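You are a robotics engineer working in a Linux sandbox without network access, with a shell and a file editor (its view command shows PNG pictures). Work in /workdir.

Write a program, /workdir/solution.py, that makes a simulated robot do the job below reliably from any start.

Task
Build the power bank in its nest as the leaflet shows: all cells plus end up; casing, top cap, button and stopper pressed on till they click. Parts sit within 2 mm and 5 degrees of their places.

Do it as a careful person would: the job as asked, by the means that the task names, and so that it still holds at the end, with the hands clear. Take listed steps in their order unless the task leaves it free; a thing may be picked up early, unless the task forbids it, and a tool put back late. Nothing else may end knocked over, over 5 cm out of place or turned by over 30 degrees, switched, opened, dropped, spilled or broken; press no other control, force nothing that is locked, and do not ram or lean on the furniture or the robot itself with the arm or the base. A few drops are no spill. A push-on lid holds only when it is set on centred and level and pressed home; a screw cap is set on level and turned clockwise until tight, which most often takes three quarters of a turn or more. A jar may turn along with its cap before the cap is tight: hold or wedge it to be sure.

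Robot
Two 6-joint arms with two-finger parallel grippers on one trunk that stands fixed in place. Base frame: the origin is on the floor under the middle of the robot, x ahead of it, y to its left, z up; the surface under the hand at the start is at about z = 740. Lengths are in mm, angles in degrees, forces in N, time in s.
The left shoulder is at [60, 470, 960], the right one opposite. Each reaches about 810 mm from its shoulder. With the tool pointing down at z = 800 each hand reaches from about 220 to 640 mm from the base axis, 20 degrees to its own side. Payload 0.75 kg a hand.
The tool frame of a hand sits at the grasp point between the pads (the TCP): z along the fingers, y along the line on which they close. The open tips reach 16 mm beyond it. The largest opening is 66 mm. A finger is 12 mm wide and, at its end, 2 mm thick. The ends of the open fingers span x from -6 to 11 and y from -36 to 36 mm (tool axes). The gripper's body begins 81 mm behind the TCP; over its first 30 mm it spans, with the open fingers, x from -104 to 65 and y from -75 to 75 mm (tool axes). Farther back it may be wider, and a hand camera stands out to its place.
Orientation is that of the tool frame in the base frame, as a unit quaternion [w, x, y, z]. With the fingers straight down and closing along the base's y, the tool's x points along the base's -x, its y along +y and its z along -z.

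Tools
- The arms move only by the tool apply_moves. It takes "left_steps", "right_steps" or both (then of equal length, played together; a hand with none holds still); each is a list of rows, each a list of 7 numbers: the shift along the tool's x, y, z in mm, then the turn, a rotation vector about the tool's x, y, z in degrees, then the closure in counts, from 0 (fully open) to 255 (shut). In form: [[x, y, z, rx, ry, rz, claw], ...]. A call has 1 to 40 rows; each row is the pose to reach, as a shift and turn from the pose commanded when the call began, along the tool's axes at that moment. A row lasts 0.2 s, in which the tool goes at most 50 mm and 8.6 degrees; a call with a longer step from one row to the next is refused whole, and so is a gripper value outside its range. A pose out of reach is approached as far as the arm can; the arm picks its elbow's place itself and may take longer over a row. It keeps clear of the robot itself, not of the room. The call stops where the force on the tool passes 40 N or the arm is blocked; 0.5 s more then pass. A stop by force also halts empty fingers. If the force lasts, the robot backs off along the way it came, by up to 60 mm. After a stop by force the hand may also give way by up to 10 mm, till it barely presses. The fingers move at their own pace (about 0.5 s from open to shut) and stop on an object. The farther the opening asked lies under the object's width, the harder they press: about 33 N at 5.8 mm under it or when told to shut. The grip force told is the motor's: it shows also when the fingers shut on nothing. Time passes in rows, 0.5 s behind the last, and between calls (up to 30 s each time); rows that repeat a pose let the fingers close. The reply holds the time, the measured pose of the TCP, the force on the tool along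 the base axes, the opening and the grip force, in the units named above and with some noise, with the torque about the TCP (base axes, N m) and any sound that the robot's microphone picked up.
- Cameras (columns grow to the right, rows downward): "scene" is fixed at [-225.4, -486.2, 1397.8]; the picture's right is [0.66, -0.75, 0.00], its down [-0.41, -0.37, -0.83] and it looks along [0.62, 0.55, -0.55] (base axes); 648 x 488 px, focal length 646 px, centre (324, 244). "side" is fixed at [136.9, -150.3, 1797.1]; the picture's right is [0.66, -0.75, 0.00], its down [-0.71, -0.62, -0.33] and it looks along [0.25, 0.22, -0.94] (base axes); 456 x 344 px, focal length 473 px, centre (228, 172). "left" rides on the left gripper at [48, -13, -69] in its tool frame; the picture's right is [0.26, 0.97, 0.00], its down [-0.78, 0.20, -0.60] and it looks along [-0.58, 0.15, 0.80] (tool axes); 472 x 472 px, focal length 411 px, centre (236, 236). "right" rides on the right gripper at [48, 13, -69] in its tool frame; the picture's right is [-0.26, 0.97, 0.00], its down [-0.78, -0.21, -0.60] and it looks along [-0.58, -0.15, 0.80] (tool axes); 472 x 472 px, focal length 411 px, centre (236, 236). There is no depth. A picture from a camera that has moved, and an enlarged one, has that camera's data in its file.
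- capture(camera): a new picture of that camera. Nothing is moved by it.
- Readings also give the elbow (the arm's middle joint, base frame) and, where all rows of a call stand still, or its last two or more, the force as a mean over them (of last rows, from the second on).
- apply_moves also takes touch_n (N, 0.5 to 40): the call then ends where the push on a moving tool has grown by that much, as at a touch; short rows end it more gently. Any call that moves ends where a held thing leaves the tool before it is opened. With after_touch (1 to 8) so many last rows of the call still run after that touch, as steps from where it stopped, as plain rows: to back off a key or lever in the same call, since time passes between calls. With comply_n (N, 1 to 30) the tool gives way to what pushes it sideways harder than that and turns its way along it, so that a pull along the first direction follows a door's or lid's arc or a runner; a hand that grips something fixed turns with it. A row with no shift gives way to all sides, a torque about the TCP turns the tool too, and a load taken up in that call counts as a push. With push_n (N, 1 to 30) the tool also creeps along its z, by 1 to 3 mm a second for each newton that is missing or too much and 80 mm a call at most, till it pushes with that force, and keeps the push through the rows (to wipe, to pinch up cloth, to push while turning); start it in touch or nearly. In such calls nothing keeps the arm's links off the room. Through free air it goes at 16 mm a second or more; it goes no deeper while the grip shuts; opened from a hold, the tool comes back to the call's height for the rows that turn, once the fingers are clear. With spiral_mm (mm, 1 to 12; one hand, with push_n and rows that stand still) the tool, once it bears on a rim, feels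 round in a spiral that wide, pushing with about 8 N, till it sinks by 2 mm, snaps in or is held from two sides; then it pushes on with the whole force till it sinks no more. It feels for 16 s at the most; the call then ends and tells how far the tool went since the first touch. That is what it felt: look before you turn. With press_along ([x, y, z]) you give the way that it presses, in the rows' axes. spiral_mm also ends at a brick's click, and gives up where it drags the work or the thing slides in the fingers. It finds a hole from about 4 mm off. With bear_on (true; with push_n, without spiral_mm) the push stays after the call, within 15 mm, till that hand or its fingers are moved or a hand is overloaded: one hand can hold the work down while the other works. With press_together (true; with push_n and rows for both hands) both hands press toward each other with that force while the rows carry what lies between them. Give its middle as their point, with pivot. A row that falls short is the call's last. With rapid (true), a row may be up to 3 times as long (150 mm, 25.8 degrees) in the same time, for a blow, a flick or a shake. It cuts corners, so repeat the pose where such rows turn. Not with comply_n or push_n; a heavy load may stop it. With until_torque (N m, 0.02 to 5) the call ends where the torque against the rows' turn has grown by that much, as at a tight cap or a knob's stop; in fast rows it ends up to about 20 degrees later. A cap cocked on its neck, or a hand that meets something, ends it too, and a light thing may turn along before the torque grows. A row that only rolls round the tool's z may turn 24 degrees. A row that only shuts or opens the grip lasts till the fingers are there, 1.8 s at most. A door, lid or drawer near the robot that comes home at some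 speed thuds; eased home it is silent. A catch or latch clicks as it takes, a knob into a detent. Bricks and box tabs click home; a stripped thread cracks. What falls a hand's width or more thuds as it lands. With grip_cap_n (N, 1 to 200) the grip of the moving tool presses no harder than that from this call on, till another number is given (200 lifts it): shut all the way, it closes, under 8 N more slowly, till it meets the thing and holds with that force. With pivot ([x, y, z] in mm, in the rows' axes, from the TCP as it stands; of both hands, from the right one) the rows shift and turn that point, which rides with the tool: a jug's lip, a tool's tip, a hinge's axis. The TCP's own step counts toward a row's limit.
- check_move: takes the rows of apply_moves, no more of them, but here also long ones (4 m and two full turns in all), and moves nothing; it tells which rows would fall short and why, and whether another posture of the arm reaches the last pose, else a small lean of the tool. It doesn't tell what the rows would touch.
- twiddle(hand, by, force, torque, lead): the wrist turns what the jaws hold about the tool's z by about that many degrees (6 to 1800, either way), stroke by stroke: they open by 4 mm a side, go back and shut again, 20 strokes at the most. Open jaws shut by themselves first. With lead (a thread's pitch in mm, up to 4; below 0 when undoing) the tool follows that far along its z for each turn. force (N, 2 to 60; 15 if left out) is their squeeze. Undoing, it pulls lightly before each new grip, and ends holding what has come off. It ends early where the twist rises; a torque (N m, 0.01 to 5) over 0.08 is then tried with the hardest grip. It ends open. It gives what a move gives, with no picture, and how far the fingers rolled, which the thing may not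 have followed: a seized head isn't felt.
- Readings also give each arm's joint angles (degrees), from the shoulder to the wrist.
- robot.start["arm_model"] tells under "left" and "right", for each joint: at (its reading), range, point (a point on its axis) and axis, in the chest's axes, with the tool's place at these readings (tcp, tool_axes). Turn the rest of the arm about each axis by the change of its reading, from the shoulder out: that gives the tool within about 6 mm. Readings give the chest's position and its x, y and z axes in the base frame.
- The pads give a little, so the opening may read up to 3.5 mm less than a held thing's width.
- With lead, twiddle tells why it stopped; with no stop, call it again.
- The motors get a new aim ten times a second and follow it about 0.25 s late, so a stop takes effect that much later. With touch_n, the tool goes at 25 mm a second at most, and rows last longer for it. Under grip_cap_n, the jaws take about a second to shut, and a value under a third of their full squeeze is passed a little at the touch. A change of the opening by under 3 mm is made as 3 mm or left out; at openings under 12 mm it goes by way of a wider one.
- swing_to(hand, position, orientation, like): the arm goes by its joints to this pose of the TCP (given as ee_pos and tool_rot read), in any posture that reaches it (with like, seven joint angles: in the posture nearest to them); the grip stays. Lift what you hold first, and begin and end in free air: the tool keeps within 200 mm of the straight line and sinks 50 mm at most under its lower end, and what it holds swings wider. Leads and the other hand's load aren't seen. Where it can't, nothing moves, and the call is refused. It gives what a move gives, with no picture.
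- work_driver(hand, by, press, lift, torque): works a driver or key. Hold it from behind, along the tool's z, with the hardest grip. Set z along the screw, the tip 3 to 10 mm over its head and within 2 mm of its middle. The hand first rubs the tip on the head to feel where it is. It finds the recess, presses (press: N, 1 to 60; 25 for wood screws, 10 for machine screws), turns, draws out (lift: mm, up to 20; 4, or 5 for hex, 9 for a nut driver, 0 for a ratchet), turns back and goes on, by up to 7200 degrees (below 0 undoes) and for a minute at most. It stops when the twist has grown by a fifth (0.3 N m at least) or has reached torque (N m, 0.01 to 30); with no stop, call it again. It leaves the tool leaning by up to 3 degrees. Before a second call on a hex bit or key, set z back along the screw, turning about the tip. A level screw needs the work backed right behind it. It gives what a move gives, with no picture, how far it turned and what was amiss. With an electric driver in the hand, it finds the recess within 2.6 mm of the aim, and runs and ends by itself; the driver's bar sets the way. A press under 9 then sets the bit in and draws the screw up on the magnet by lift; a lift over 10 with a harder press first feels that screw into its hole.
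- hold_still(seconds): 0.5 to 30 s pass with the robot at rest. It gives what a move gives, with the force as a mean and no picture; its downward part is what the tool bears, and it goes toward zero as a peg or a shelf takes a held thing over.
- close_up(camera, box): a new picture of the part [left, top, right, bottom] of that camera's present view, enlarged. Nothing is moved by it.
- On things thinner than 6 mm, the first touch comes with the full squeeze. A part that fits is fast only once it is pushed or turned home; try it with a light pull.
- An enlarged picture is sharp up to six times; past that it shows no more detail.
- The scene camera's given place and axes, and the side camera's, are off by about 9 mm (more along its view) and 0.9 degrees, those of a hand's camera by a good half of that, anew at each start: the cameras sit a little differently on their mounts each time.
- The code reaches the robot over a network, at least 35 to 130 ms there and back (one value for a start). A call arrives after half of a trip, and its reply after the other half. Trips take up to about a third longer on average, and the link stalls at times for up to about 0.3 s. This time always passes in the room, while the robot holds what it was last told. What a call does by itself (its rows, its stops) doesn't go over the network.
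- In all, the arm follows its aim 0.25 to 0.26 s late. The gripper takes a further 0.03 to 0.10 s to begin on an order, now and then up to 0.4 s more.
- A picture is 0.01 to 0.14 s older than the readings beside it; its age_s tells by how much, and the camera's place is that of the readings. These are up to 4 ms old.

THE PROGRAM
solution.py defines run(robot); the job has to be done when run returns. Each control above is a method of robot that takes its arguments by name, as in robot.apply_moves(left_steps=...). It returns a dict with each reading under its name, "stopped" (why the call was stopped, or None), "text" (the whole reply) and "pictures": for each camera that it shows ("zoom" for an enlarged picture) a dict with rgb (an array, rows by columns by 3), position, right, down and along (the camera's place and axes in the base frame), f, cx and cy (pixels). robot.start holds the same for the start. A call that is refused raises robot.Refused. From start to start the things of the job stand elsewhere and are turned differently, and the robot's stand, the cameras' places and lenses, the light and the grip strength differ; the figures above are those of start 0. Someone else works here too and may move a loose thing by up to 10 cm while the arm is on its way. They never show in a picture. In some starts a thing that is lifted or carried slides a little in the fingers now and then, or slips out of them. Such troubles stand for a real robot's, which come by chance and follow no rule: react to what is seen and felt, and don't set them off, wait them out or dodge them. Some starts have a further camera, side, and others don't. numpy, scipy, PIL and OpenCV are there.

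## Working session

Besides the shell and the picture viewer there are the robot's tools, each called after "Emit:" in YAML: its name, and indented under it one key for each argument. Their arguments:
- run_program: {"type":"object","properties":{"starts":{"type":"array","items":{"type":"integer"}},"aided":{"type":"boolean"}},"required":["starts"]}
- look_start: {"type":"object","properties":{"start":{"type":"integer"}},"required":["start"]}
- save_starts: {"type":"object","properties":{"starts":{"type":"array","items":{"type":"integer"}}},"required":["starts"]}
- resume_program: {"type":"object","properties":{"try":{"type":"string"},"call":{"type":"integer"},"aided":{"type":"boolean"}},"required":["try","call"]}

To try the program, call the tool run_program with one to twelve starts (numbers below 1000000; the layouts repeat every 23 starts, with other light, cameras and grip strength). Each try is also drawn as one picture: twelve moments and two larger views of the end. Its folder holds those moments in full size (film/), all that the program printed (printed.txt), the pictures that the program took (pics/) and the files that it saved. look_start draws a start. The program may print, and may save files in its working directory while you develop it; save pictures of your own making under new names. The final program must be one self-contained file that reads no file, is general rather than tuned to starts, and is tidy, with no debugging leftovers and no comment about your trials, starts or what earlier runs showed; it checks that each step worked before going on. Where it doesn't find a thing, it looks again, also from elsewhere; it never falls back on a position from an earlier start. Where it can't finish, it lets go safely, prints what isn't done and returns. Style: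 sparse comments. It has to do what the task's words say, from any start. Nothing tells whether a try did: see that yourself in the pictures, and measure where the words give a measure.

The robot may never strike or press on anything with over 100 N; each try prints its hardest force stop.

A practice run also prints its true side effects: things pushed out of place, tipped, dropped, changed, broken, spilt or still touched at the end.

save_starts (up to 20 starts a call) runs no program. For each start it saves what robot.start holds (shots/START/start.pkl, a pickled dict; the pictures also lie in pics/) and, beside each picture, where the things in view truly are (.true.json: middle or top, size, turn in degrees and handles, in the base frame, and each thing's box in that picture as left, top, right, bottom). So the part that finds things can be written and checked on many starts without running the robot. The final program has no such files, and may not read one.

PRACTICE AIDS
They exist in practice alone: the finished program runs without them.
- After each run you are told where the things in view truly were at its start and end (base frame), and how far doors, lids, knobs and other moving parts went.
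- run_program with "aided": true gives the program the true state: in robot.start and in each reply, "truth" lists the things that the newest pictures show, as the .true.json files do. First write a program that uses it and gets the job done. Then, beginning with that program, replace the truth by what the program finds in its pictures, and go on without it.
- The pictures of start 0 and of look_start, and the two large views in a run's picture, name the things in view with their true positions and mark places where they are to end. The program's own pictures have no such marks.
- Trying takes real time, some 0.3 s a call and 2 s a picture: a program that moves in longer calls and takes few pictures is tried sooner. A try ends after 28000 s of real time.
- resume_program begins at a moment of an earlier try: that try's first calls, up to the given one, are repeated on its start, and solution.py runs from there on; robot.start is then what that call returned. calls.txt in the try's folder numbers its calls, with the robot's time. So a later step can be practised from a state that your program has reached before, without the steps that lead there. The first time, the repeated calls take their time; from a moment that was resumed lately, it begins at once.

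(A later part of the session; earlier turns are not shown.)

```bash
cd /workdir; sed -n 228,480p src/l_work.py
```

```text
    def approach(self):
        job, arm, rig = self.job, self.arm, self.rig
        others = [thing for thing in job.built if thing.kind == self.thing.kind]
        away = -4 * sum(np.sign(x) for thing in others if abs(x := (inv(self.place) @ thing.T)[0, 3]) < 1.5 * PITCH)
        tops = [box_of(*thing.body())[:, 2].max() - self.place[2, 3] for thing in self.stack.things if thing not in others]
        entry = max(self.gate.height, *tops)
        job.travel(arm, arm.joints(reachable(arm, self.tool_at(entry + 21, (away, -32, 0)))))
        rig.anchor(arm)
        self.look()
        rig.line(arm, self.tool_at(entry + 17, (away, 0, 0)), 12)
        rig.line(arm, self.tool_at(entry + 7, (away / 4, 0, 0)), 5)
        self.watcher = job.watch(arm, self.scene())
        if job.check_poles(self.thing, self.look(clear=True)):
            arm.grasp = inv(arm.tool()) @ self.thing.T
            raise Trouble('the cell is upside down')

    def descend(self, height):
        """Goes down in short stretches that keep the part on its line."""
        start = self.height().mean()
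        for level in np.linspace(start, height, int(abs(start - height) / 14) + 2)[1:]:
            self.rig.line(self.arm, self.tool_at(level, INSET * self.uphill), 5, free=False)
            if level > height:
                box = apply(self.arm.grasp, box_of(self.thing.mesh, ALONE))
                self.rig.steer(self.arm, self.tool_at(level), box, (1.2, 1.2, 3), 3, self.axes)
        if start - height > 20:
            self.look()

    def try_gate(self, aside):
        """Aims the part at the gate and dips it; where it lands on the rim, feels round. Tells whether it is through."""
        arm, rig, gate = self.arm, self.rig, self.gate
        depth = max(gate.height - 3.5, self.lowest() - 0.5)
        inside = max(gate.height - 1.9, 0.65 * gate.height + 0.35 * self.lowest())
        q = arm.joints(self.tool_at(gate.height, aside + INSET * self.uphill))
        arc = arm.motion(q, self.points()).mean(0)[:, 1]
        axes = self.axes - np.outer(EZ, arc @ self.axes / arc[2]) * (1, 1, 0)
        tolerance = np.where(self.leading[:, None], (*gate.play, 1.1), (9, 1.4, self.rise / 3.5))
        if rig.steer(arm, arm.tool(q + SHOULDER * 2.5 / arc[2]), apply(arm.grasp, self.corners), tolerance, 10, axes) > 3:
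            return False
        rig.dip(arm, self.points().mean(0), self.height().mean() - depth)
        if self.height().max() > inside and gate.rub:
            middle = self.tool_at(self.height().mean(), aside)
            rig.bear(arm, middle, self.points().mean(0), 5)
            for sideways in RUBS:
                if sideways <= gate.rub and self.height().mean() > inside:
                    rig.rub(arm, middle, self.points().mean(0), 5, sideways)
        elif self.height().min() > inside:
            rig.dip(arm, self.points().mean(0), self.height().mean() - depth + 2.2)
        self.stack.jog(arm)
        if self.thing.kind != 'cell' or self.height().max() > inside:
            self.look()
        return self.height().max() < inside

    def enter(self):
        """Gets the part through the present gate, and past the last one as far down as it goes in the hand."""
        arm, rig, gate = self.arm, self.rig, self.gate
        belief, drifts = (1 + 2 * norm(BIASES) ** 2) ** -1.5, [np.zeros(2)]
        for _ in range(8):
            aim = BIASES[np.argmax(passing(BIASES, np.add(gate.play, 0.1)) @ belief)] - np.mean(drifts, 0)
            if self.try_gate(np.r_[aim, 0]) and (gate is not self.step.gates[-1] or self.lower()):
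                return
            landed = (self.offsets() - INSET * self.uphill)[:, :2]
            belief *= 1 - 0.85 * passing(landed, gate.play).min(0)
            drifts.append(np.clip(landed.mean(0) - aim, -0.8, 0.8))
            rig.line(arm, shifted(arm.tool(), (gate.height + 5.5 - self.height().min()) * EZ), 4, free=False)
            if gate is self.step.gates[0]:
                rig.anchor(arm)
            self.stack.jog(arm)
            self.look(clear=gate is self.step.gates[0])
            rig.line(arm, self.tool_at(gate.height + 3, INSET * self.uphill), 4)
        raise Trouble('the %s does not go in' % self.thing.kind)

    def lower(self):
        """Takes the part down in stretches, while it follows; tells whether it came far enough."""
        arm, rig, low = self.arm, self.rig, self.lowest()
        if self.step.slope[0]:
            return self.slide(min(low + 0.8, 3.3))
        if self.step.slope[1]:
            return self.line_up(max(low + 1, 2.8))
        while (height := self.height().mean()) > low + 0.6:
            if height > low + 3.5:
                rig.line(arm, self.tool_at(max(height - 5.5, low)), 3, free=False)
            else:
                rig.dip(arm, self.points().mean(0), height - low + 0.5)
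            if self.height().mean() > height - 1:
                break
        if self.height().mean() > low + 1.2 and self.gate.rub and not self.step.clicks:
            rig.bear(arm, arm.tool(), self.points().mean(0), 7)
        return self.step.clicks or self.height().mean() < low + 3.5

    def slide(self, height):
        """Moves a sloping part sideways till its lower edge has met the posts, so that it falls in when let go."""
        goal = self.tool_at(height, -1.3 * self.uphill)
        self.rig.line(self.arm, goal, 1.5, free=False)
        return self.rig.steer(self.arm, goal, self.points(), (1.5, 0.7, 1), 3, self.axes) < 4

    def line_up(self, height):
        """Brings a sloping part's lower end to the wall and its upper end over the opening, so that it falls in when let go."""
        arm, rig = self.arm, self.rig
        rig.steer(arm, self.tool_at(height, 1.5 * self.uphill), self.points(), (1, 0.45, 0.8), 3, self.axes)
        tolerance = np.where(self.leading[:, None], (0.5, 0.5, 0.9), (9, 0.35, 9))
        for tries in (6, 0, 6, 0, 6):
            if not tries:
                self.look()
            miss = rig.steer(arm, self.tool_at(height, -0.5 * self.uphill), apply(arm.grasp, self.corners), tolerance, tries, self.axes)
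            if not tries and miss < 1.4:
                break
        return self.height().max() < self.gate.height - 1

    def clicked(self):
        return self.rig.clicks > self.clicks

    def press(self, arm, point):
        """Pushes down harder and harder till there is a click, then eases off."""
        start = arm.tool()
        with contextlib.suppress(Trouble):
            for force in PUSHES:
                if not self.clicked():
                    self.rig.bear(arm, shifted(start, (arm.tool() - start)[2, 3] * EZ), point, force)
        self.rig.bear(arm, arm.tool(), point, 3)

    def touch(self, X):
        """Sets the shut fingertips of a hand lightly on the point X; tells the arm and the point on it that touches."""
        job = self.job
        cost, arm, T, point = job.fingertip([X], self.axes, Room(job.heights(), np.full(EXTENT, TABLE, np.float32)))
        if not np.isfinite(cost):
            raise Trouble('out of reach')
        job.hover(arm, T)
        self.look(arm)
        job.set_on(arm, T, point)
        self.stack.jog(arm)
        return arm, point

    def seen(self):
        """Where the part lies now that it is let go, and how far its corners are from their places."""
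        job, thing, shots = self.job, self.thing, self.look()
        seat = min(twins_of(thing.kind, self.guided(self.place)), key=lambda T: norm(gap(T, thing.T)[3:]))
        best = job.refit(thing, shots, spread((1.2, 1.2, 0.4), (0.5, 0.5, 1)), seat)
        high, (length, width, _) = self.step.gates[-1].height, thing.mesh.hi
        tilts = [about(axis, sign * min(np.degrees(high / size / 2), 20)) for axis, size in ((0, width), (1, length)) for sign in (-1, 1)]
        for askew in [pose(high * EZ), *(pose(high / 2 * EZ, R) for R in tilts if length > 45)]:
            fit = job.refit(thing, shots, spread(1.5, (3, 1.5, 1.5), self.axes), seat @ askew)
            if fit.score > best.score + 0.04:
                best = fit
        if best.score < 0.2:
            raise Lost('the %s is gone from its seat' % thing.kind)
        thing.T = best.T
        return apply(best.T, self.corners) - apply(seat, self.corners)

    def settle(self, off):
        """Nudges a part that lies on a rim toward its place, with a fingertip near its worse end."""
        ends = off.reshape(2, 2, 3).mean(1)
        worse = int(np.argmax(norm(ends)))
        normal = self.thing.T[:3, 2] * (1, 1, 0)
        way = unit(-ends[worse] * (1, 1, 0) / 2 + unit(normal) * min(norm(normal) / 0.03, 1))
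        spot = apply(self.thing.T, ((2 * worse - 1) * 42, 0, 2 if self.thing.kind in PLATES else self.thing.mesh.hi[2]))
        arm, _ = self.touch(spot)
        self.rig.line(arm, shifted(arm.tool(), way * (norm(ends[worse, :2]) + 2.5) - EZ), 2, free=False)
        self.job.withdraw(arm)

    def review(self):
        """Brings both cameras back to look at the part."""
        self.job.look_over(self.arm, self.thing, self.leg.hold)
        self.watcher = self.job.watch(self.arm, self.scene())

    def check(self):
        """Makes sure that the part let go lies in its seat, or ready to be pressed home."""
        limit = self.gate.height - 1.2 if self.step.clicks else 1.8
        for attempt in range(5):
            off = self.seen()
            if off[:, 2].max() < limit or self.clicked():
                return
            if attempt == 4 or self.thing.kind in ('cell', 'casing', *SMALL) or norm(off).max() > 12:
                raise Trouble('the %s is not in its seat' % self.thing.kind)
            self.settle(off)
            self.review()

    def put_in(self):
        job, arm, thing, step = self.job, self.arm, self.thing, self.step
        self.approach()
        for self.gate in step.gates:
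            self.descend(self.gate.height + 3)
            self.enter()
        for _ in range(2):
            if thing.kind == 'casing' and not self.clicked():
                self.press(arm, self.points().mean(0))
        if thing.kind == 'casing' and not self.clicked():
            raise Trouble('the casing does not click')
        job.let_go(arm, self.leg.release, push_on=thing.kind == 'casing')
        self.stack.jog(arm)
        if not self.clicked():
            self.check()
        for _ in range(3):
            if step.clicks and not self.clicked():
                presser, point = self.touch(apply(thing.T, (0, 0, thing.mesh.hi[2])))
                self.press(presser, point)
                job.withdraw(presser)
        if step.clicks and not self.clicked():
            job.doubts.append('the %s did not click' % thing.kind)

    def run(self):
        try:
            self.put_in()
        finally:
            self.stack.place(0 * self.stack.mean)
        self.thing.T, self.thing.step = self.place, self.step
        self.job.loose.remove(self.thing)
        self.job.built.append(self.thing)


# ---------------------------------------------------------------- handling the parts

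# Thin plates roll out of a hard grip.
GRIPS, HARD_GRIP = {'green plate': 5, 'red plate': 5, 'board': 15}, 200
TIPS = TIP + np.outer((-0.1, 0.1), EY)
PATIENCE = 2600  # seconds after which no further attempt is begun


class Leg:
    """One carry of a part: by which arm and grasp, from which pose to which, and whether that is its seat."""

    def __init__(self, thing, arms, grasps, legs, cost):
        source, target, choice = legs[0]
        self.thing, self.cost, self.last = thing, cost, len(legs) == 1
        self.arm, self.grasp = arms[choice // len(grasps)], grasps[choice % len(grasps)]
        self.start, skew = source.ways[source.way[choice]]
        self.hold = inv(self.start) @ skewed(self.start @ self.grasp.T, *skew)
        self.end, self.askew = target.ways[target.way[choice]][0], norm(np.divide(skew, (9, 18))) > 1.45
        self.opening, self.release, self.failures = source.opening[choice], target.opening[choice], 0


@contextlib.contextmanager
def shunning(arm, T):
    """Makes the arm's plans avoid the tool pose T from now on if something goes wrong meanwhile."""
    try:
        yield
    except Lost:
        raise
    except Trouble:
        arm.shunned.append(T)
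        raise


def holds(arm, grasp):
    return arm.width > 0.25 and -4.5 < arm.width - grasp.width < 3


def squared(grasp, planned):
    """A part's pose in the tool frame, centred between the fingers and flat to them as the planned grasp has it."""
    pinch = apply(planned.T, TIP)
    R = turn_onto(grasp[:3, :3] @ planned.T[:3, 1], EY) @ grasp[:3, :3]
    return pose(apply(grasp, pinch) * (1, 0, 1) - R @ pinch, R)
```

```bash
cd /workdir; sed -n 480,580p src/l_work.py
```

```text
def drags_of(thing, room):
    """The ways to drag a long part by one end over free ground: from where, to where, and how it then lies as it trails."""
    points = box_points(*zip(thing.mesh.lo, thing.mesh.hi), 15)
    sunk = min(room.over(room.tight, thing.T, points), 0)
    for end, heading in itertools.product((-1, 1), range(-100, 101, 20)):
        ahead = end * unit(thing.T[:3, 0] * (1, 1, 0))
        start = np.r_[(thing.middle() + 40 * ahead)[:2], box_of(*thing.body())[:, 2].max()]
        for distance in range(15, 91, 15):
            turn = heading - 2 * np.degrees(np.arctan(np.tan(np.radians(heading / 2)) * np.exp(-distance / 65)))
            stop = start + distance * about(2, heading) @ ahead
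            T = pose(stop, about(2, turn)) @ pose(-start) @ thing.T
            if room.over(room.tight, T, points) < max(sunk, -8) - 2:
                break
            yield start, stop, T


class Builder(Table):

    def __init__(self, robot):
        super().__init__(robot)
        self.leg, self.stale, self.doubts = None, True, []
        self.cleared, self.raked = collections.Counter(), collections.Counter()

    def part(self, kind):
        return next(thing for thing in [self.nest] + self.built if thing.kind == kind)

    def seat(self, step):
        return self.part(step.base).T @ step.seat

    def steps_left(self):
        return [step for step in STEPS if all(thing.step is not step for thing in self.built)]

    def outlook(self, thing, without):
        """The step for a thing, its seat, and the heights of the stack and of all else when its turn has come."""
        steps, stack = self.steps_left(), list(self.built)
        own = [step for step in steps if step.kind == thing.kind]
        step = own[0 if own[0] is steps[0] else -1]
        for coming in steps[:steps.index(step) + 1]:
            stack.append(Thing(coming.kind, next(t for t in [self.nest] + stack if t.kind == coming.base).T @ coming.seat))
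        gone = {earlier.kind for earlier in steps[:steps.index(step)]} - {thing.kind}
        rest = self.heights([thing, *without, *self.built, *(t for t in self.loose if t.kind in gone)])
        return step, stack[-1].T, height_map([t.body() for t in stack[:-1]]), rest

    def route(self, thing, aside=False, later=False, without=(), held=None, avoid=(), spots=16):
        """The first leg of the best way for a thing to its seat, or None.

        aside: by way of a spot on the table, away from the points to avoid; later: as it would be when its turn has come;
        held: the leg that has it in hand.
        """
        step, seat, stack, rest = self.outlook(thing, without)
        then, grasps = np.maximum(stack, rest), list(grasps_of(thing.kind))
        now = then if later else self.heights([thing, *without])
        if held:
            T = inv(held.arm.grasp)
            grasps.append(Grasp(apply(T, TIP), T[:3, :3], 0, held.grasp.width, 0, held.grasp.last))
        slopes = (step.slope, -step.slope)[:1 + step.slope.any()]
        goal = Station([sloped(thing.kind, T, slope) for T in twins_of(thing.kind, seat) for slope in slopes])
        floor = np.maximum(stack if thing.kind == 'cell' else seat[2, 3] + step.rim - step.spare, rest).astype(np.float32)
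        rate_stations(self.arms, thing.kind, grasps, [goal], Room(then, floor))
        goal.cost[~np.tile([grasp.last for grasp in grasps], 2)] = np.inf
        # As a last resort the hand goes nearer to the tall furniture than it likes to.
        snug = np.where(now > self.fixed, now, np.maximum(cv2.erode(self.fixed, disc(5)), np.minimum(self.fixed, TABLE + 25)))
        sunk = np.clip(self.fixed[cell_of(thing.T[:3, 3])] - thing.T[2, 3], 0, 2) * (thing.kind in THIN)
        stops, lying = None, twins_of(thing.kind, shifted(thing.T, sunk * EZ))
        for skews, heights in ((SQUARE, now), (ASKEW, now), (ASKEW, snug))[:1 if held else 3]:
            start = Station(lying, skews=skews)
            rate_stations(self.arms, thing.kind, grasps, [start], Room(heights, now))
            if held:
                start.cost[:] = np.inf
                start.cost[(self.arms.index(held.arm) + 1) * len(grasps) - 1] = 0
            cost, legs = cheapest_route(start, [], goal, not aside)
            if cost > 6.5 and np.isfinite(start.cost).any():
                stops = self.stops(thing.kind, grasps, np.maximum(now, then), avoid, spots) if stops is None else stops
                cost, legs = cheapest_route(start, stops, goal, not aside)
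            if legs and (cost < 10 or held or skews is ASKEW):
                return Leg(thing, self.arms, grasps, legs, cost)

    def spots(self, heights, radius, near, avoid=(), most=8):
        """Free places on the table, away from the nest, for a thing of that radius that may be turned to fit in."""
        area = self.area & (norm(GRID_POINTS - self.nest.T[:2, 3]) > 35 + 0.75 * radius)
        for X in avoid:
            area &= norm(GRID_POINTS - X[:2]) > 50
        return free_spots(heights, area, radius + 12, near, most)

    def stops(self, kind, grasps, heights, avoid, most):
        radius = norm((SHAPES[kind].hi - SHAPES[kind].lo)[[0, 2]]) / 2 + 6
        near = self.nest.T[0, 3] - 130, self.nest.T[1, 3] / 2
        spots = self.spots(heights, radius, near, avoid, most // (1 + (kind in THIN)))
        if kind in THIN:
            # With one end over the edge of a mat, a thin plate is easy to take again.
            rims = (self.fixed > TABLE + 3) & (cv2.erode(self.fixed, disc(10)) < TABLE + 1)
            spots += free_spots(heights, self.area, 22, near, most, rims)
        stops = stations_at(kind, spots, heights)
        if stops:
            rate_stations(self.arms, kind, grasps, stops, Room(heights))
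        return stops

    def in_nest(self, thing):
        return np.all(np.abs(apply(inv(self.nest.T) @ thing.T, thing.mesh.skin)[:, :2]) < (60, 20), 1).any()
```

```bash
cd /workdir; cat src/k_job.py
```

```text
# ---------------------------------------------------------------- keeping track of the table

SURVEY = np.array([(250, 430, 0), (430, 430, 0), (440, 270, 0), (420, 100, -15), (250, 50, 0), (250, 240, 0)])
SURVEY_SHIFTS = [(0, 0, 0), (25, 40, 18), (-15, -20, -18), (10, 70, -10)]
LEAST_SCORE, GOOD_SCORE = 0.26, 0.5
STAND = 846.0  # the height of the robot's own stand, along the near edge of the maps


def orbit(arm, target, distances, slants, headings=(-180, 180), count=4000):
    """Random tool poses in which the camera looks at the target, from within those ranges."""
    rng = np.random.default_rng(count)
    distance, slant, heading, roll, u, v = (rng.uniform(*span, count) for span in (
        distances, slants, headings, (-180, 180), (-8, 8), (-20, 3)))
    R = about(2, heading) @ about(1, 180 - slant)
    return pose(target - distance[:, None] * R[..., 2], R @ about(2, roll) @ about(0, v) @ about(1, u)) @ inv(arm.lens())


def box_of(mesh, T):
    return apply(T, list(itertools.product(*zip(mesh.lo, mesh.hi))))


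def bearing(v):
    return np.degrees(np.arctan2(v[..., 1], v[..., 0]))


def unspun(kind, T, like):
    """T, for a round part turned about its axis to be most like the other pose."""
    return pose(T[:3, 3], turn_onto(like[:3, 2], T[:3, 2]) @ like[:3, :3]) if kind in KINDS and KINDS[kind].is_round else T


def same_place(a, b):
    return a.kind == b.kind and norm(a.middle() - b.middle()) < 8 and (
        a.kind in SMALL or norm(np.ptp(box_of(*a.body()), axis=0) - np.ptp(box_of(*b.body()), axis=0)) < 16)


def lacking(things):
    """How many parts of each kind there are besides these."""
    return collections.Counter({name: kind.count for name, kind in KINDS.items()}) - collections.Counter(t.kind for t in things)


class Table:
    """What is known of the things on the table, and the looking that keeps it so."""

    def __init__(self, robot):
        self.rig = Rig(robot)
        self.arms = self.rig.arms
        self.furniture, self.loose, self.built, self.missed = [], [], [], []
        self.fixed = np.full(EXTENT, TABLE, np.float32)
        self.nest, self.sweeps = None, 0

    def heights(self, without=()):
        return np.maximum(self.fixed, height_map([thing.body() for thing in self.loose + self.built if thing not in without]))

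    def room(self, without=()):
        return Room(self.heights(without))

    def around(self, X, without=()):
        """Bodies near the point X that may hide others."""
        things = [thing for thing in self.loose + self.built + self.furniture if thing.kind in (*KINDS, 'nest', 'cell mat')]
        bodies = [thing.body() for thing in things if thing not in without and norm(thing.middle() - X) < 75 + max(thing.mesh.hi)]
        return bodies + [(arm.load.mesh, arm.tool() @ arm.grasp) for arm in self.arms if arm.load and arm.load not in without]

    def hiding(self, things, shots):
        hands = [body for arm in self.arms if any(shot.arm is not arm for shot in shots) for body in arm.fingers()]
        return self.around(things[0].middle(), things) + hands

    def other(self, arm):
        return self.arms[arm is self.arms[0]]

    def high(self, arm, x, y, yaw):
        return arm.joints(reachable(arm, pose((x, y * arm.side, 990), about(2, yaw * arm.side) @ DOWN)))

    def park(self, arm, room):
        arm.opening = arm.opening if arm.load else 66
        home = self.high(arm, *SURVEY[0])
        if np.abs(arm.q - home).max() > 6:
            self.rig.follow({arm: self.rig.course(arm, home, room)})

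    def travel(self, arm, q, room=None):
        """Takes the arm to the joint angles q, and first parks the other if that is in the way."""
        room, other = room or self.room(), self.other(arm)
        path = self.rig.course(arm, q, room)
        if between_arms(arm, path, other).min() < 90:
            self.park(other, room)
        self.rig.follow({arm: path}, wait=1)

    def sweep(self):
        """Pictures of the whole table from above; the arms take turns over its middle."""
        stops, shots = SURVEY + SURVEY_SHIFTS[self.sweeps % len(SURVEY_SHIFTS)], []
        self.sweeps += 1
        for k in range(len(stops)):
            goals = {arm: self.high(arm, *stops[(k + lag) % len(stops)]) for arm, lag in zip(self.arms, (0, len(stops) // 2))}
            for arm in self.arms * (k == 0):
                arm.opening = 66
                self.travel(arm, goals[arm])
            if k:
                self.rig.follow({arm: subdivided(arm.q, [q], 42) for arm, q in goals.items()}, wait=1)
            shots += [self.rig.shot(arm) for arm in self.arms]
        return shots

    def viewpoints(self, arm, T, X, room, share=0.99):
        """Joint angles for those tool poses T that leave the hand room and give its camera a free view of the points X."""
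        q = arm.joints(T)
        good = (strain(q) < 2) & (T[:, 0, 3] > 200) & (T[:, 2, 2] < -0.4)
        T, q = T[good], q[good]
        camera = T @ arm.lens()
        u = arm.camera.pixels(apply(inv(camera), X))
        at = np.clip(u.astype(int), 0, arm.camera.size - 1)
        shown = arm.camera.inside(u, 12) & (self.windows[arm][at[..., 1], at[..., 0]] > 0)
        line = X + np.linspace(0.12, 1, 16)[:, None, None, None] * (camera[:, None, :3, 3] - X)
        shown &= np.all(line[..., 2] > room.tight[cell_of(line)], 0)
        good = shown.mean(1) >= share
        if good.any():
            good[good] = room.over(room.wide, T[good], np.r_[opened(np.r_[FINGER_ENDS, FINGER_ROOTS], 66), HAND_BODY]) > 20
        return q[good]

    def calibrate(self, shots):
        """Finds the nest and learns each arm's errors from looking at it from several sides."""
        fits = [(shot, fit) for shot in shots if (fit := sight_nest(shot))]
        if not fits:
            raise Trouble('the nest is not in sight')
        nest = Thing('nest', levelled(max(fits, key=lambda f: f[1].score)[1].T, TABLE + 10))
        sightings = [Sighting(shot, nest, fit) for shot, fit in fits if norm(gap(fit.T, nest.T)[:2]) < 70]
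        anchor = {nest: (nest.T, spread((100, 100, 0.2), (0.05, 0.05, 20)))}
        calibrate(self.arms, sightings, anchor)
        for shot in shots:
            shot.place()
        backdrop = [(thing.mesh, shifted(thing.T, -20 * EX)) for thing in find_furniture(Evidence(shots, nest))]
        self.fixed = height_map(backdrop, TABLE + 95)
        room = Room(self.fixed, height_map(backdrop))
        for arm in self.arms:
            q = self.viewpoints(arm, orbit(arm, nest.T[:3, 3], (200, 330), (0, 50), count=9000), box_of(*nest.body()), room, 0.7)
            seen = 0
            for _ in range(9):
                if seen == 5 or not len(q):
                    break
                J = arm.sway(q, np.tile(nest.T[:3, 3], (len(q), 1))) / np.sqrt(np.diag(MODEL_ERROR))[:, None]
                gain = np.linalg.slogdet(J @ arm.doubt @ np.swapaxes(J, 1, 2) + np.eye(6))[1]
                best = q[np.argmax(gain - np.abs(q - arm.q).max(1) / 150)]
                q = q[np.abs(q - best).max(1) > 20]
                self.travel(arm, best, room)
                shots.append(self.rig.shot(arm))
                fit = sight_nest(shots[-1], nest)
                if fit:
                    sightings.append(Sighting(shots[-1], nest, fit))
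                    calibrate(self.arms, sightings, anchor)
                    seen += sightings[-1].misfit < 40
            if seen < 3:
                raise Trouble('the nest could not be seen well enough')
        for shot in shots:
            shot.place()
        return nest

    def survey(self):
        """Looks the table over; the first time this also calibrates the arms and finds the furniture."""
        missing = self.audit() if self.built else []
        shots, first = self.sweep(), not self.nest
        if first:
            self.windows = {shot.arm: 1 - shot.cover(shot.fingers(), margin=4) for shot in shots[:2]}
            nest = self.calibrate(shots)
            evidence = Evidence(shots, nest)
            evidence.furniture = self.furniture = [nest] + find_furniture(evidence)
            self.nest, self.area = nest, work_area(evidence)
            self.fixed = height_map([thing.body() for thing in self.furniture])
            self.fixed[0] = STAND
        self.take_stock(shots, missing)
        for thing in self.loose:
            if first and thing.kind in PLATES and abs(thing.T[2, 3] - TABLE - 13) < 3:
                thing.T = levelled(thing.T, TABLE + 13)
                self.fixed = np.maximum(self.fixed, height_map([(SHAPES['riser'], thing.T)]))

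    def take_stock(self, shots, missing):
        """Finds all parts that are not built in yet; one that is missing from the stack is struck off if it turns up elsewhere."""
        present = [thing for thing in self.built if thing not in missing]
        wanted, evidence = lacking(present), Evidence(shots, self.nest, self.furniture, present)
        ground, plates = np.minimum(self.fixed, TABLE + 6), [name for name in wanted if name in PLATES]
        found = find_parts(evidence, wanted, self.area, ground) + find_parts(evidence, plates, self.area, ground, 7)
        if present:
            stack = height_map([thing.body() for thing in present])
            found += find_parts(evidence, wanted, cv2.dilate(stack, disc(8)) > TABLE, np.full(EXTENT, stack.max()))
        for thing in self.loose:
            fit = self.refit(thing, best_shots(shots, *thing.body(), 4), spread(1.5, 1))
            found.append((0.14 if fit.points < 30 else 0.9 * fit.score * (fit.score > 0.35), thing))
        found = [(worth * 0.6 ** self.misses(thing), thing) for worth, thing in found]
        strays = [thing for thing in choose_parts(found, wanted, present) if all(
            norm(thing.middle() - other.middle()) > 4 for other in missing)]
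        for thing in missing:
            surplus = sum(stray.kind == thing.kind for stray in strays) > lacking(self.built)[thing.kind]
            if surplus and all(other.step.base != thing.kind for other in self.built):
                self.built.remove(thing)
        self.loose = [next((old for old in self.loose if same_place(old, thing)), thing)
                      for thing in choose_parts(found, lacking(self.built), self.built)]

    def misses(self, thing):
        """How often this thing was looked for here in vain."""
        return sum(same_place(thing, missed) for missed in self.missed)

    def lose(self, thing):
        self.loose.remove(thing)
        self.missed.append(thing)
        raise Lost('the %s is not where it was' % thing.kind)

    def refit(self, thing, shots, cov, T=None):
        T = thing.T if T is None else T
        fit = fit_part(shots, thing.mesh, T, cov, self.hiding([thing], shots))
        fit.T = unspun(thing.kind, fit.T, T)
        return fit

    def locate(self, thing, shots, cov, T=None):
        """A refit that also copes with the thing being much farther off than expected."""
        near, far = (self.refit(thing, shots, cov * k, T) for k in (1, 12))
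        if max(near.score, far.score) < GOOD_SCORE + 0.15 and thing.mesh.hi[0] > 45 and thing in self.loose:
            slid = [self.refit(thing, shots, cov * 6, near.T @ pose((x, 0, 0))) for x in (-45, -30, -15, 15, 30, 45)]
            far = max([far] + [fit for fit in slid if fit.score > GOOD_SCORE], key=lambda fit: fit.score)
        return self.refit(thing, shots, cov, far.T) if far.score > near.score + 0.07 else near

    def close_look(self, X, slants, heading=None, unlike=(), distances=(145, 230)):
        """An enlarged shot of the points X, looking along that heading or unlike those shots; None if there is no view."""
        heights, target, options = self.heights(), X.mean(0), []
        room = Room(heights, np.where(norm(GRID_POINTS - target[:2]) < norm(X - target).max() + 3, TABLE, heights))
        headings = (-180, 180) if heading is None else (heading - 40, heading + 40)
        for arm in self.arms:
            q = self.viewpoints(arm, orbit(arm, target, distances, slants, headings), X, room, 0.85)
            sight = target - (arm.tool(q) @ arm.lens())[:, :3, 3]
            cost = norm(sight) / 100 + strain(q) / 2 + np.abs(q - arm.q).max(1) / 80
            for shot in unlike:
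                cost += np.maximum(60 - angle(sight, target - shot.T[:3, 3]), 0) / 10
            options += [(cost.min(), arm, q[cost.argmin()])] if len(q) else []
        if options:
            _, arm, q = min(options, key=lambda option: option[0])
            arm.opening = 66
            self.travel(arm, q)
            return self.rig.shot(arm, target + 1.35 * (X - target))

    def examine(self, thing):
        """Finds out from near which way up and round a part lies, where the survey cannot tell."""
        if thing.kind in SMALL:
            self.examine_small(thing)
        elif thing.kind == 'casing':
            self.examine_casing(thing)
        elif thing.kind == 'cell' and abs(thing.T[2, 2]) < 0.95:
            self.examine_cell(thing)
        elif thing.kind == 'cell':
            thing.T, thing.polarity = max((thing.T, thing.turned(OVER)), key=lambda T: T[2, 2]), 1.2
        thing.examined = True

    def examine_small(self, thing):
        X, shots = thing.middle() + 9 * np.array(list(itertools.product((-1, 1), (-1, 1), (-0.4, 1)))), []
        for _ in range(2):
            shots.append(self.close_look(X, (38, 60), unlike=shots) or self.close_look(X, (0, 38), unlike=shots))
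            if not shots[-1]:
                raise Trouble('the %s cannot be looked at' % thing.kind)
        kind, others = KINDS[thing.kind], self.hiding([thing], shots)
        alike = [shot.cover([self.nest.body()], kind.colour, 6) | shot.cover(
            [t.body() for t in self.loose + self.built if t is not thing and KINDS[t.kind].colour == kind.colour], margin=12)
            for shot in shots]

        def worth(T):
            return np.mean([outline_match(shot, thing, T, others, mask) for shot, mask in zip(shots, alike)])

        guesses = []
        for rest, _ in kind.rests:
            yaws = range(0, 360 if abs(rest[2, 2]) < 0.9 else 1 if kind.is_round else 180, 20)
            poses = [pose(thing.middle(), about(2, yaw) @ rest) @ inv(centred(thing.mesh)) for yaw in yaws]
            guesses += sorted(poses, key=worth)[-3:]
        fits = [fit_part(shots, thing.mesh, T, spread(1.5, 7), others, count=200, rounds=6) for T in guesses]
        score, T = max(((fit.score * worth(fit.T) ** 2, fit.T) for fit in fits), key=lambda pair: pair[0])
        if score < 0.12 / (1 + self.misses(thing)):
            self.lose(thing)
        for up in (EZ, -EZ):
            if angle(T[:3, 2], up) < 12:
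                T = pose(apply(T, (0, 0, 6)), turn_onto(T[:3, 2], up) @ T[:3, :3]) @ pose((0, 0, -6))
        thing.T = T

    def examine_casing(self, thing):
        poses = [thing.turned(twin) for twin in KINDS['casing'].twins]
        thing.T = max(poses, key=lambda T: T[0, 1] - 2 * T[2, 1] + T[2, 2])
        X = apply(thing.T, [(x, -14.2, z) for x in (-40, 40) for z in (15, 67)])
        shot = self.close_look(X, (0, 35)) if thing.T[2, 1] < -0.5 else self.close_look(X, (35, 62), bearing(thing.T[:3, 1]))
        if shot:
            thing.T = self.refit(thing, [shot], spread((3, 3, 1), (1, 1, 2))).T
            if label_ink(shot, thing.turned(about(1, 180))) > 1.2 * label_ink(shot, thing.T):
                thing.T = thing.turned(about(1, 180))

    def examine_cell(self, thing):
        for T in sorted((thing.T, thing.turned(OVER)), key=lambda T: -T[2, 2]) * 2:
            shot = self.close_look(apply(T, circle(20, 66, n=8) + 3 * EZ), (35, 62), bearing(-T[:3, 2]))
            if shot:
                thing.T = self.refit(thing, [shot], spread(2, 2)).T
                self.check_poles(thing, [shot])
            if thing.polarity > 1.2:
                return

    def check_poles(self, thing, shots):
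        """Turns a cell's pose end for end if the shots, with all seen before, say so; tells whether it did."""
        if thing.kind == 'cell' and thing.polarity < 3:
            thing.polarity += plus_sign(shots, thing, self.hiding([thing], shots))
        swapped = thing.polarity < 0
        if swapped:
            thing.T, thing.polarity = thing.turned(about(1, 180)), -thing.polarity
        return swapped

    def audit(self):
        """The parts last built in that are not to be seen in their places."""
        X, shots, missing = np.concatenate([box_of(*thing.body()) for thing in self.built]), [], []
        front = bearing(self.nest.T[:3, 1])
        for heading in (front - 35, front + 35):
            shots += filter(None, [self.close_look(X, (25, 55), heading, distances=(220, 340))])
        for thing in self.built[::-1]:
            fit = self.refit(thing, shots, spread((2, 2, 1), (1, 1, 1.5)))
            if fit.points > 150 and fit.score < 0.2:
                missing.append(thing)
            elif thing.kind != 'cell':
                break
        return missing
```

```bash
cd /workdir; cat src/j_rig.py src/f_arm.py
```

```text
# ---------------------------------------------------------------- moving the arms

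def between(A, B, pace):
    """Poses along the straight line from A to B, at most pace mm apart."""
    d = gap(B, A)
    share = np.linspace(0, 1, int(max(norm(d[:3]), 6 * norm(d[3:])) / pace) + 2)[1:, None]
    return pose(A[:3, 3] + share * d[:3], rot(share * d[3:]) @ A[:3, :3])


def reachable(arm, T):
    """T, drawn toward the shoulder as far as the arm needs."""
    wrist = T[..., :3, 3] - HAND * T[..., :3, 2] - arm.stand()[:3, 3]
    level = wrist * (1, 1, 0)
    most = np.sqrt((REACH + 4) ** 2 - wrist[..., 2] ** 2)
    return shifted(T, -unit(level) * np.maximum(norm(level) - most, 0)[..., None])


def hand_points(arm):
    """Points on the hand and on its load, in the tool frame."""
    points = [opened(FINGER_ENDS[::3], max(arm.width, arm.opening)), opened(FINGER_ROOTS, arm.width), HAND_BODY]
    if arm.load:
        points.append(apply(arm.grasp, box_points(*zip(arm.load.mesh.lo, arm.load.mesh.hi), 15)))
    return np.concatenate(points)


def ways_along(q0, path):
    """The way each joint goes in each row of a path; one that hardly moves rests, one that pauses keeps its way."""
    steps = np.diff(np.r_[[q0], path], axis=0)
    ways = np.sign(steps) * (np.abs(steps) > 0.004) * (np.abs(steps).sum(0) > 0.07)
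    for k in range(1, len(ways)):
        ways[k] = np.where(ways[k], ways[k], ways[k - 1])
    return ways


# How far a move typically misses: as a whole, and joint by joint.
TOOL_JITTER, JOINT_JITTER = spread(0.52, 0.13), np.diag([0.03, 0.1, 0.08, 0.04, 0.05, 0.04]) ** 2
JOINT_SETS = np.array(list(itertools.product((0, 1), repeat=6))[1:])


class Rig:
    def __init__(self, robot):
        self.robot = robot
        self.arms = [Arm(name, robot.start) for name in ('left', 'right')]
        self.clicks, self.time = 0, 0.0

    def take(self, reply):
        self.clicks += reply['text'].count('snap') - reply['text'].count('pop')
        self.time = reply.get('time', self.time)
        for arm in self.arms:
            arm.read(reply)
        return reply

    def anchor(self, arm):
        """Rows count from the commanded pose, which drifts and is unknown after a stop; a swing in free air sets it."""
        aim = arm.lead(arm.q, 0)
        T = chain(arm.shoulder, aim)[0]
        try:
            self.take(self.robot.swing_to(hand=arm.name, position=T[:3, 3].tolist(), like=arm.angles,
                                          orientation=np.roll(Rotation.from_matrix(T[:3, :3]).as_quat(), 1).tolist()))
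            arm.aim, arm.aim_known = aim, True
        except self.robot.Refused:
            pass

    def send(self, aims, **options):
        """Plays joint aims, given row by row for one or both arms."""
        if not all(np.isfinite(rows).all() for rows in aims.values()):
            raise Trouble('out of reach')
        aims = {arm: within_limits(arm.aim, rows) for arm, rows in aims.items()}
        count = max(map(len, aims.values()))
        for first in range(0, count, 40):
            part = {arm: rows[np.minimum(np.arange(first, min(first + 40, count)), len(rows) - 1)] for arm, rows in aims.items()}
            steps = {arm.name + '_steps': arm.rows(rows).tolist() for arm, rows in part.items()}
            reply = self.take(self.robot.apply_moves(**steps, **options))
            stopped = reply['stopped'] or 'out of reach' in reply['text'] and 'out of reach'
            for arm, rows in part.items():
                arm.aim = arm.q if stopped else rows[-1]
                arm.aim_known &= not stopped
            if stopped:
                raise Trouble('the arm was stopped: %s' % stopped)

    def follow(self, paths, wait=0, free=True):
        """Takes the arms along joint paths, after taking up their slack; in free air this also teaches how large that is."""
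        if not all(np.isfinite(path).all() for path in paths.values()):
            raise Trouble('out of reach')
        aims, sure = {}, {}
        for arm, path in paths.items():
            ways = ways_along(arm.q, path)
            sure[arm] = ways[-1] * (np.abs(path[-1] - np.r_[[arm.q], path][max(len(path) - 2, 0)]) > 0.4)
            aims[arm] = np.r_[[arm.lead(arm.q, 0.8 * ways[0])], arm.lead(path, ways)[[*range(len(path)), *[-1] * wait]]]
        self.send(aims)
        for arm in paths:
            if free and arm.aim_known:
                arm.learn(sure[arm])

    def line(self, arm, T, pace=12, wait=0, free=True):
        self.follow({arm: arm.joints(reachable(arm, between(arm.tool(), T, pace)))}, wait, free)

    def grip(self, arm, opening, push_on=False, **options):
        arm.opening = np.clip(opening, 0, 66)
        self.send({arm: (arm.aim if push_on else arm.lead(arm.q, 0))[None]}, **options)

    def shot(self, arm, X=None):
        """A picture by the arm's camera, enlarged to show the points X if they are given."""
        if X is None:
            return Shot(self.take(self.robot.capture(camera=arm.name))['pictures'][arm.name], arm)
        u = arm.camera.pixels(apply(inv(arm.tool() @ arm.lens()), X))
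        side = int(np.clip(np.ptp(u, axis=0).max() + 20, 90, arm.camera.size.min()))
        corner = np.clip((u.min(0) + u.max(0) - side) / 2, 0, arm.camera.size - side).astype(int)
        reply = self.take(self.robot.close_up(camera=arm.name, box=[*corner.tolist(), *(corner + side).tolist()]))
        return Shot(reply['pictures']['zoom'], arm)

    def steer(self, arm, goal, points, tolerance, tries, axes=np.eye(3)):
        """Corrects the tool till the points it carries are that near, along the axes, to where they would be at the goal.

        Tells how far off they stay, in tolerances.
        """
        tolerance, extra = np.broadcast_to(tolerance, points.shape), np.zeros((2, 6))
        for attempt in range(tries + 1):
            off = ((apply(goal, points) - apply(arm.tool(), points)) @ axes / tolerance).ravel()
            if attempt == tries or np.abs(off).max() < 1 + attempt / tries / 2:
                return np.abs(off).max()
            J = (axes.T @ arm.motion(arm.q, points) / tolerance[..., None]).reshape(-1, 6)
            T, pivots, hinges = chain(np.zeros(3), arm.q)
            inverse = np.linalg.pinv(twists(pivots, hinges, T[:3, 3]))
            # Every joint that moves adds its jitter, so only those are used that are worth it.
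            some = J * JOINT_SETS[:, None]
            steps = np.linalg.solve(np.swapaxes(some, 1, 2) @ some + np.eye(6), (off @ some)[..., None])[..., 0]
            jitter = np.sum(some @ (inverse @ TOOL_JITTER @ inverse.T + JOINT_JITTER) * some, (1, 2))
            step, before = steps[np.argmin(np.sum((off - steps @ J.T) ** 2, 1) + jitter)], arm.q
            way = np.sign(step)
            ways = np.array([way < 0, way > 0])
            self.send({arm: (arm.lead(before + step, way) + (extra * ways).sum(0))[None]})
            # A joint that stuck or missed is aimed that much farther or nearer when it next goes the same way.
            stuck = (arm.q - before) * way < 0.3 * np.abs(step)
            extra += ways * np.where(stuck, 0.08 * way, 0.4 * np.clip(before + step - arm.q, -0.5, 0.5))

    def dip(self, arm, point, depth):
        """Lowers a point that the tool carries by the shoulder alone, which the other joints' jitter does not disturb."""
        turn = -depth / arm.motion(arm.q, point[None])[0, 2, 1]
        self.follow({arm: arm.q + np.linspace(0, turn, int(abs(depth) / 2.5) + 2)[1:, None] * SHOULDER}, free=False)

    def land(self, arm, point):
        """Lowers a point that is nearly there till it rests lightly on what is under it."""
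        for _ in range(4):
            before = apply(arm.tool(), point)[2]
            self.dip(arm, point, 2.4)
            if before - apply(arm.tool(), point)[2] < 1.2:
                return

    def bear(self, arm, T, point, force):
        """Makes a point on the tool push straight down with that force."""
        self.send({arm: np.linspace(arm.aim, arm.pushing(T, point, -force * EZ), 4)[[1, 2, 3, 3]]})

    def rub(self, arm, T, point, force, sideways):
        """Bears down on a point and pushes it sideways, once all round."""
        forces = np.roll(circle(2 * sideways, -force, n=8), int(2 * sideways), 0)
        self.send({arm: arm.pushing(T, point, np.r_[forces, forces[:1], [-force * EZ]])})

    def course(self, arm, goal, room):
        """Joint angles row by row to the goal: up, across and down, as low as the room allows."""
        ends = [arm.tool(), arm.tool(goal)]
        points, ways = hand_points(arm), []
        for T, q in zip(ends, (arm.q, goal)):
            inward = unit((arm.shoulder - T[:3, 3]) * (1, 1, 0))
            ways.append([(0, q[None])])
            for rise, back in itertools.product((20, 40, 70, 110, 160, 220), (0, 50, 130)):
                up = shifted(T, min(rise, 40) * EZ)
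                steps = np.r_[between(T, up, 20), between(up, shifted(T, rise * EZ + back * inward), 35)[int(rise <= 40 and not back):]]
                steps = arm.joints(reachable(arm, steps))
                if np.all((steps > LOWER_LIMIT) & (steps < UPPER_LIMIT)):
                    ways[-1].append((rise + back, np.r_[[q], steps]))
        best = -np.inf, None
        for (_, out), (_, home) in sorted(itertools.product(*ways), key=lambda pair: pair[0][0] + pair[1][0]):
            path = np.r_[out, subdivided(out[-1], [home[-1]], 42), home[::-1][1:]]
            T = arm.tool(np.linspace(path[:-1], path[1:], 4, axis=1)[:, :3].reshape(-1, 6))
            T = np.r_[T, ends[1:]]
            gone = np.r_[0, np.cumsum(norm(np.diff(T[:, :3, 3], axis=0)))]
            clear = room.over(room.wide, T, points)
            spare = (clear - np.minimum(32, np.minimum(clear[0] + 0.7 * gone, clear[-1] + 0.7 * (gone[-1] - gone)))).min()
            if spare > best[0]:
                best = spare, path[1:]
            if spare > -2:
                break
        if best[0] < -22:
            raise Trouble('no way for the arm')
        return best[1]


def twists(points, axes, X):
    """Columns: the nudge of a body at X per degree of turn about each axis."""
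    return np.swapaxes(np.concatenate([np.cross(axes, X[..., None, :] - points) * np.pi / 180, axes], -1), -1, -2)


ERROR_SIZES = np.repeat((2.0, 5.0, 0.5, 6.0, 0.7), (6, 3, 3, 3, 3))
CLAW_WIDTHS, CLAW_COUNTS = (0, 12.1, 18.9, 27.1, 35, 49.9, 66), (255, 210, 180, 150, 120, 60, 0)
# A joint rests off its aim by its sag, and by its slack in the direction it went; both grow with the hand's lever (m).
SAG, SAG_BY_LEVER = np.array([(0, 0.1, -0.25, 0, -0.11, 0), (0, -3.2, 0, -3.6, -3.2, 0)])
SLACK, SLACK_BY_LEVER = np.array([(0.16, 0.55, 0.38, 0.17, 0.2, 0.21), (0, 1.3, 0, 0, 0, 0)])
STIFFNESS = np.radians([172, 255, 227, 58, 110, 12]) * 1000  # N mm a degree
SHOULDER = np.eye(6)[1]


class Arm:
    """One arm: its readings, its aim, and the errors that lie between the readings and the truth."""

    def __init__(self, name, start):
        self.name, self.side = name, 1 if name == 'left' else -1
        self.shoulder = np.array([60.0, 470.0 * self.side, 960.0])
        self.error = np.zeros(18)  # joint offsets, nudge of the shoulder, nudge of the camera on its mount
        self.doubt, self.balance = np.diag(ERROR_SIZES ** 2), np.ones(3)
        self.trim = np.eye(4)  # a further correction that holds for one piece of work
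        self.shunned = []  # tool poses at which something went wrong
        self.read(start)
        self.aim, self.aim_known, self.opening = self.q.copy(), False, self.width
        self.sag, self.slack = SAG.copy(), SLACK.copy()
        self.load = self.grasp = None  # the thing held, and its pose in the tool frame
        self.camera = View(start['pictures'][name])
        self.mount = inv(chain(self.shoulder, self.q)[0]) @ self.camera.T

    def read(self, reply):
        if self.name + '_tool_rot' not in reply:
            return
        w, x, y, z = reply[self.name + '_tool_rot']
        told = pose(reply[self.name + '_ee_pos'], Rotation.from_quat([x, y, z, w]).as_matrix())
        q = np.array(reply[self.name + '_joint angles'])[[0, 1, 3, 4, 5, 6]] * np.where([1, 0, 0, 1, 0, 1], -self.side, 1)
        T, points, axes = chain(self.shoulder, q)
        J = twists(points, axes, T[:3, 3])
        weighted = J.T / np.repeat((0.08, 0.05), 3) ** 2
        self.q = q + np.linalg.solve(weighted @ J + np.eye(6) / 0.04 ** 2, weighted @ gap(told, T))
        self.width, self.angles = reply[self.name + '_grip_width'], list(reply[self.name + '_joint angles'])
        self.squeeze = reply[self.name + '_gripper_force']

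    def stand(self):
        return self.trim @ pose(self.shoulder + self.error[6:9], rot(self.error[9:12]))

    def tool(self, q=None):
        return self.stand() @ chain(np.zeros(3), (self.q if q is None else q) + self.error[:6])[0]

    def lens(self):
        return self.mount @ pose(self.error[12:15], rot(self.error[15:]))

    def joints(self, T):
        return solve_joints(np.zeros(3), inv(self.stand()) @ T) - self.error[:6]

    def sway(self, q, X):
        """How the camera's errors nudge a body at X that is fixed to it: (..., 6, 18)."""
        T, points, axes = chain(np.zeros(3), q + self.error[:6])
        B = self.stand()
        camera = B @ T @ self.lens()
        eye, shift = np.swapaxes(camera[..., :3, :3], -1, -2), np.broadcast_to(np.eye(6, 3), X.shape[:-1] + (6, 3))
        return np.concatenate([twists(apply(B, points), axes @ B[:3, :3].T, X), shift,
                               twists(B[:3, 3], np.broadcast_to(np.eye(3), eye.shape), X),
                               shift @ camera[..., :3, :3], twists(camera[..., None, :3, 3], eye, X)], -1)

    def fingers(self):
        return [(mesh, self.tool() @ pose((0, side * self.width / 2, 0))) for side, mesh in FINGERS.items()]

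    def motion(self, q, points):
        """How points that the tool carries move per degree of each joint: (points, 3, 6)."""
        _, pivots, hinges = chain(np.zeros(3), q + self.error[:6])
        X = apply(self.tool(q), points)
        return twists(apply(self.stand(), pivots), np.broadcast_to(hinges, (len(X), 6, 3)), X)[:, :3]

    def lead(self, q, way):
        """The aim that takes each joint to q going that way (-1 or 1), or lets it rest there (0)."""
        T, points, axes = chain(np.zeros(3), q)
        lever = -np.degrees(twists(points, axes, (points[..., 3, :] + T[..., :3, 3]) / 2)[..., 2, :]) / 1000
        return q + self.sag + SAG_BY_LEVER * lever + way * (self.slack + SLACK_BY_LEVER * lever)

    def pushing(self, T, point, force):
        """The aim that lies just so far past the tool pose T that a point on the tool pushes with that force."""
        q = self.joints(T)
        return self.lead(q, 0.5 * SHOULDER * force.any()) + np.degrees(force @ self.motion(q, point[None])[0]) / STIFFNESS

    def learn(self, way):
        miss = 0.06 * np.clip(self.aim - self.lead(self.q, way), -0.5, 0.5)
        self.sag = SAG + np.clip(self.sag - SAG + miss * np.abs(way), -0.25, 0.25)
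        self.slack = SLACK + np.clip(self.slack - SLACK + miss * way, -0.12, 0.12)

    def rows(self, aims):
        D = inv(chain(self.shoulder, self.aim)[0]) @ chain(self.shoulder, aims)[0]
        return np.c_[D[:, :3, 3], rotvec(D[:, :3, :3]), np.full(len(D), np.interp(self.opening, CLAW_WIDTHS, CLAW_COUNTS))]


def subdivided(q0, stops, pace):
    """Joint angles row by row through the stops, at most pace mm (and a sixth as many degrees) a row."""
    path = []
    for q in stops:
        T = chain(np.zeros(3), np.linspace(q0, q, 9))[0]
        D = inv(T[:-1]) @ T[1:]
        size = max(8 * norm(D[:, :3, 3]).max(), 48 * norm(rotvec(D[:, :3, :3])).max(), 5 * np.abs(q - q0).max())
        path += list(np.linspace(q0, q, int(size / pace) + 2)[1:])
        q0 = q


def within_limits(q0, aims):
    """The aims, with more put in where a step is too long for one row."""
    rows = []
    for q in aims:
        D = inv(chain(np.zeros(3), q0)[0]) @ chain(np.zeros(3), q)[0]
        count = int(max(norm(D[:3, 3]) / 48, norm(rotvec(D[:3, :3])) / 8.3)) + 1
        rows += list(np.linspace(q0, q, count + 1)[1:])
        q0 = q
    return np.array(rows)
```

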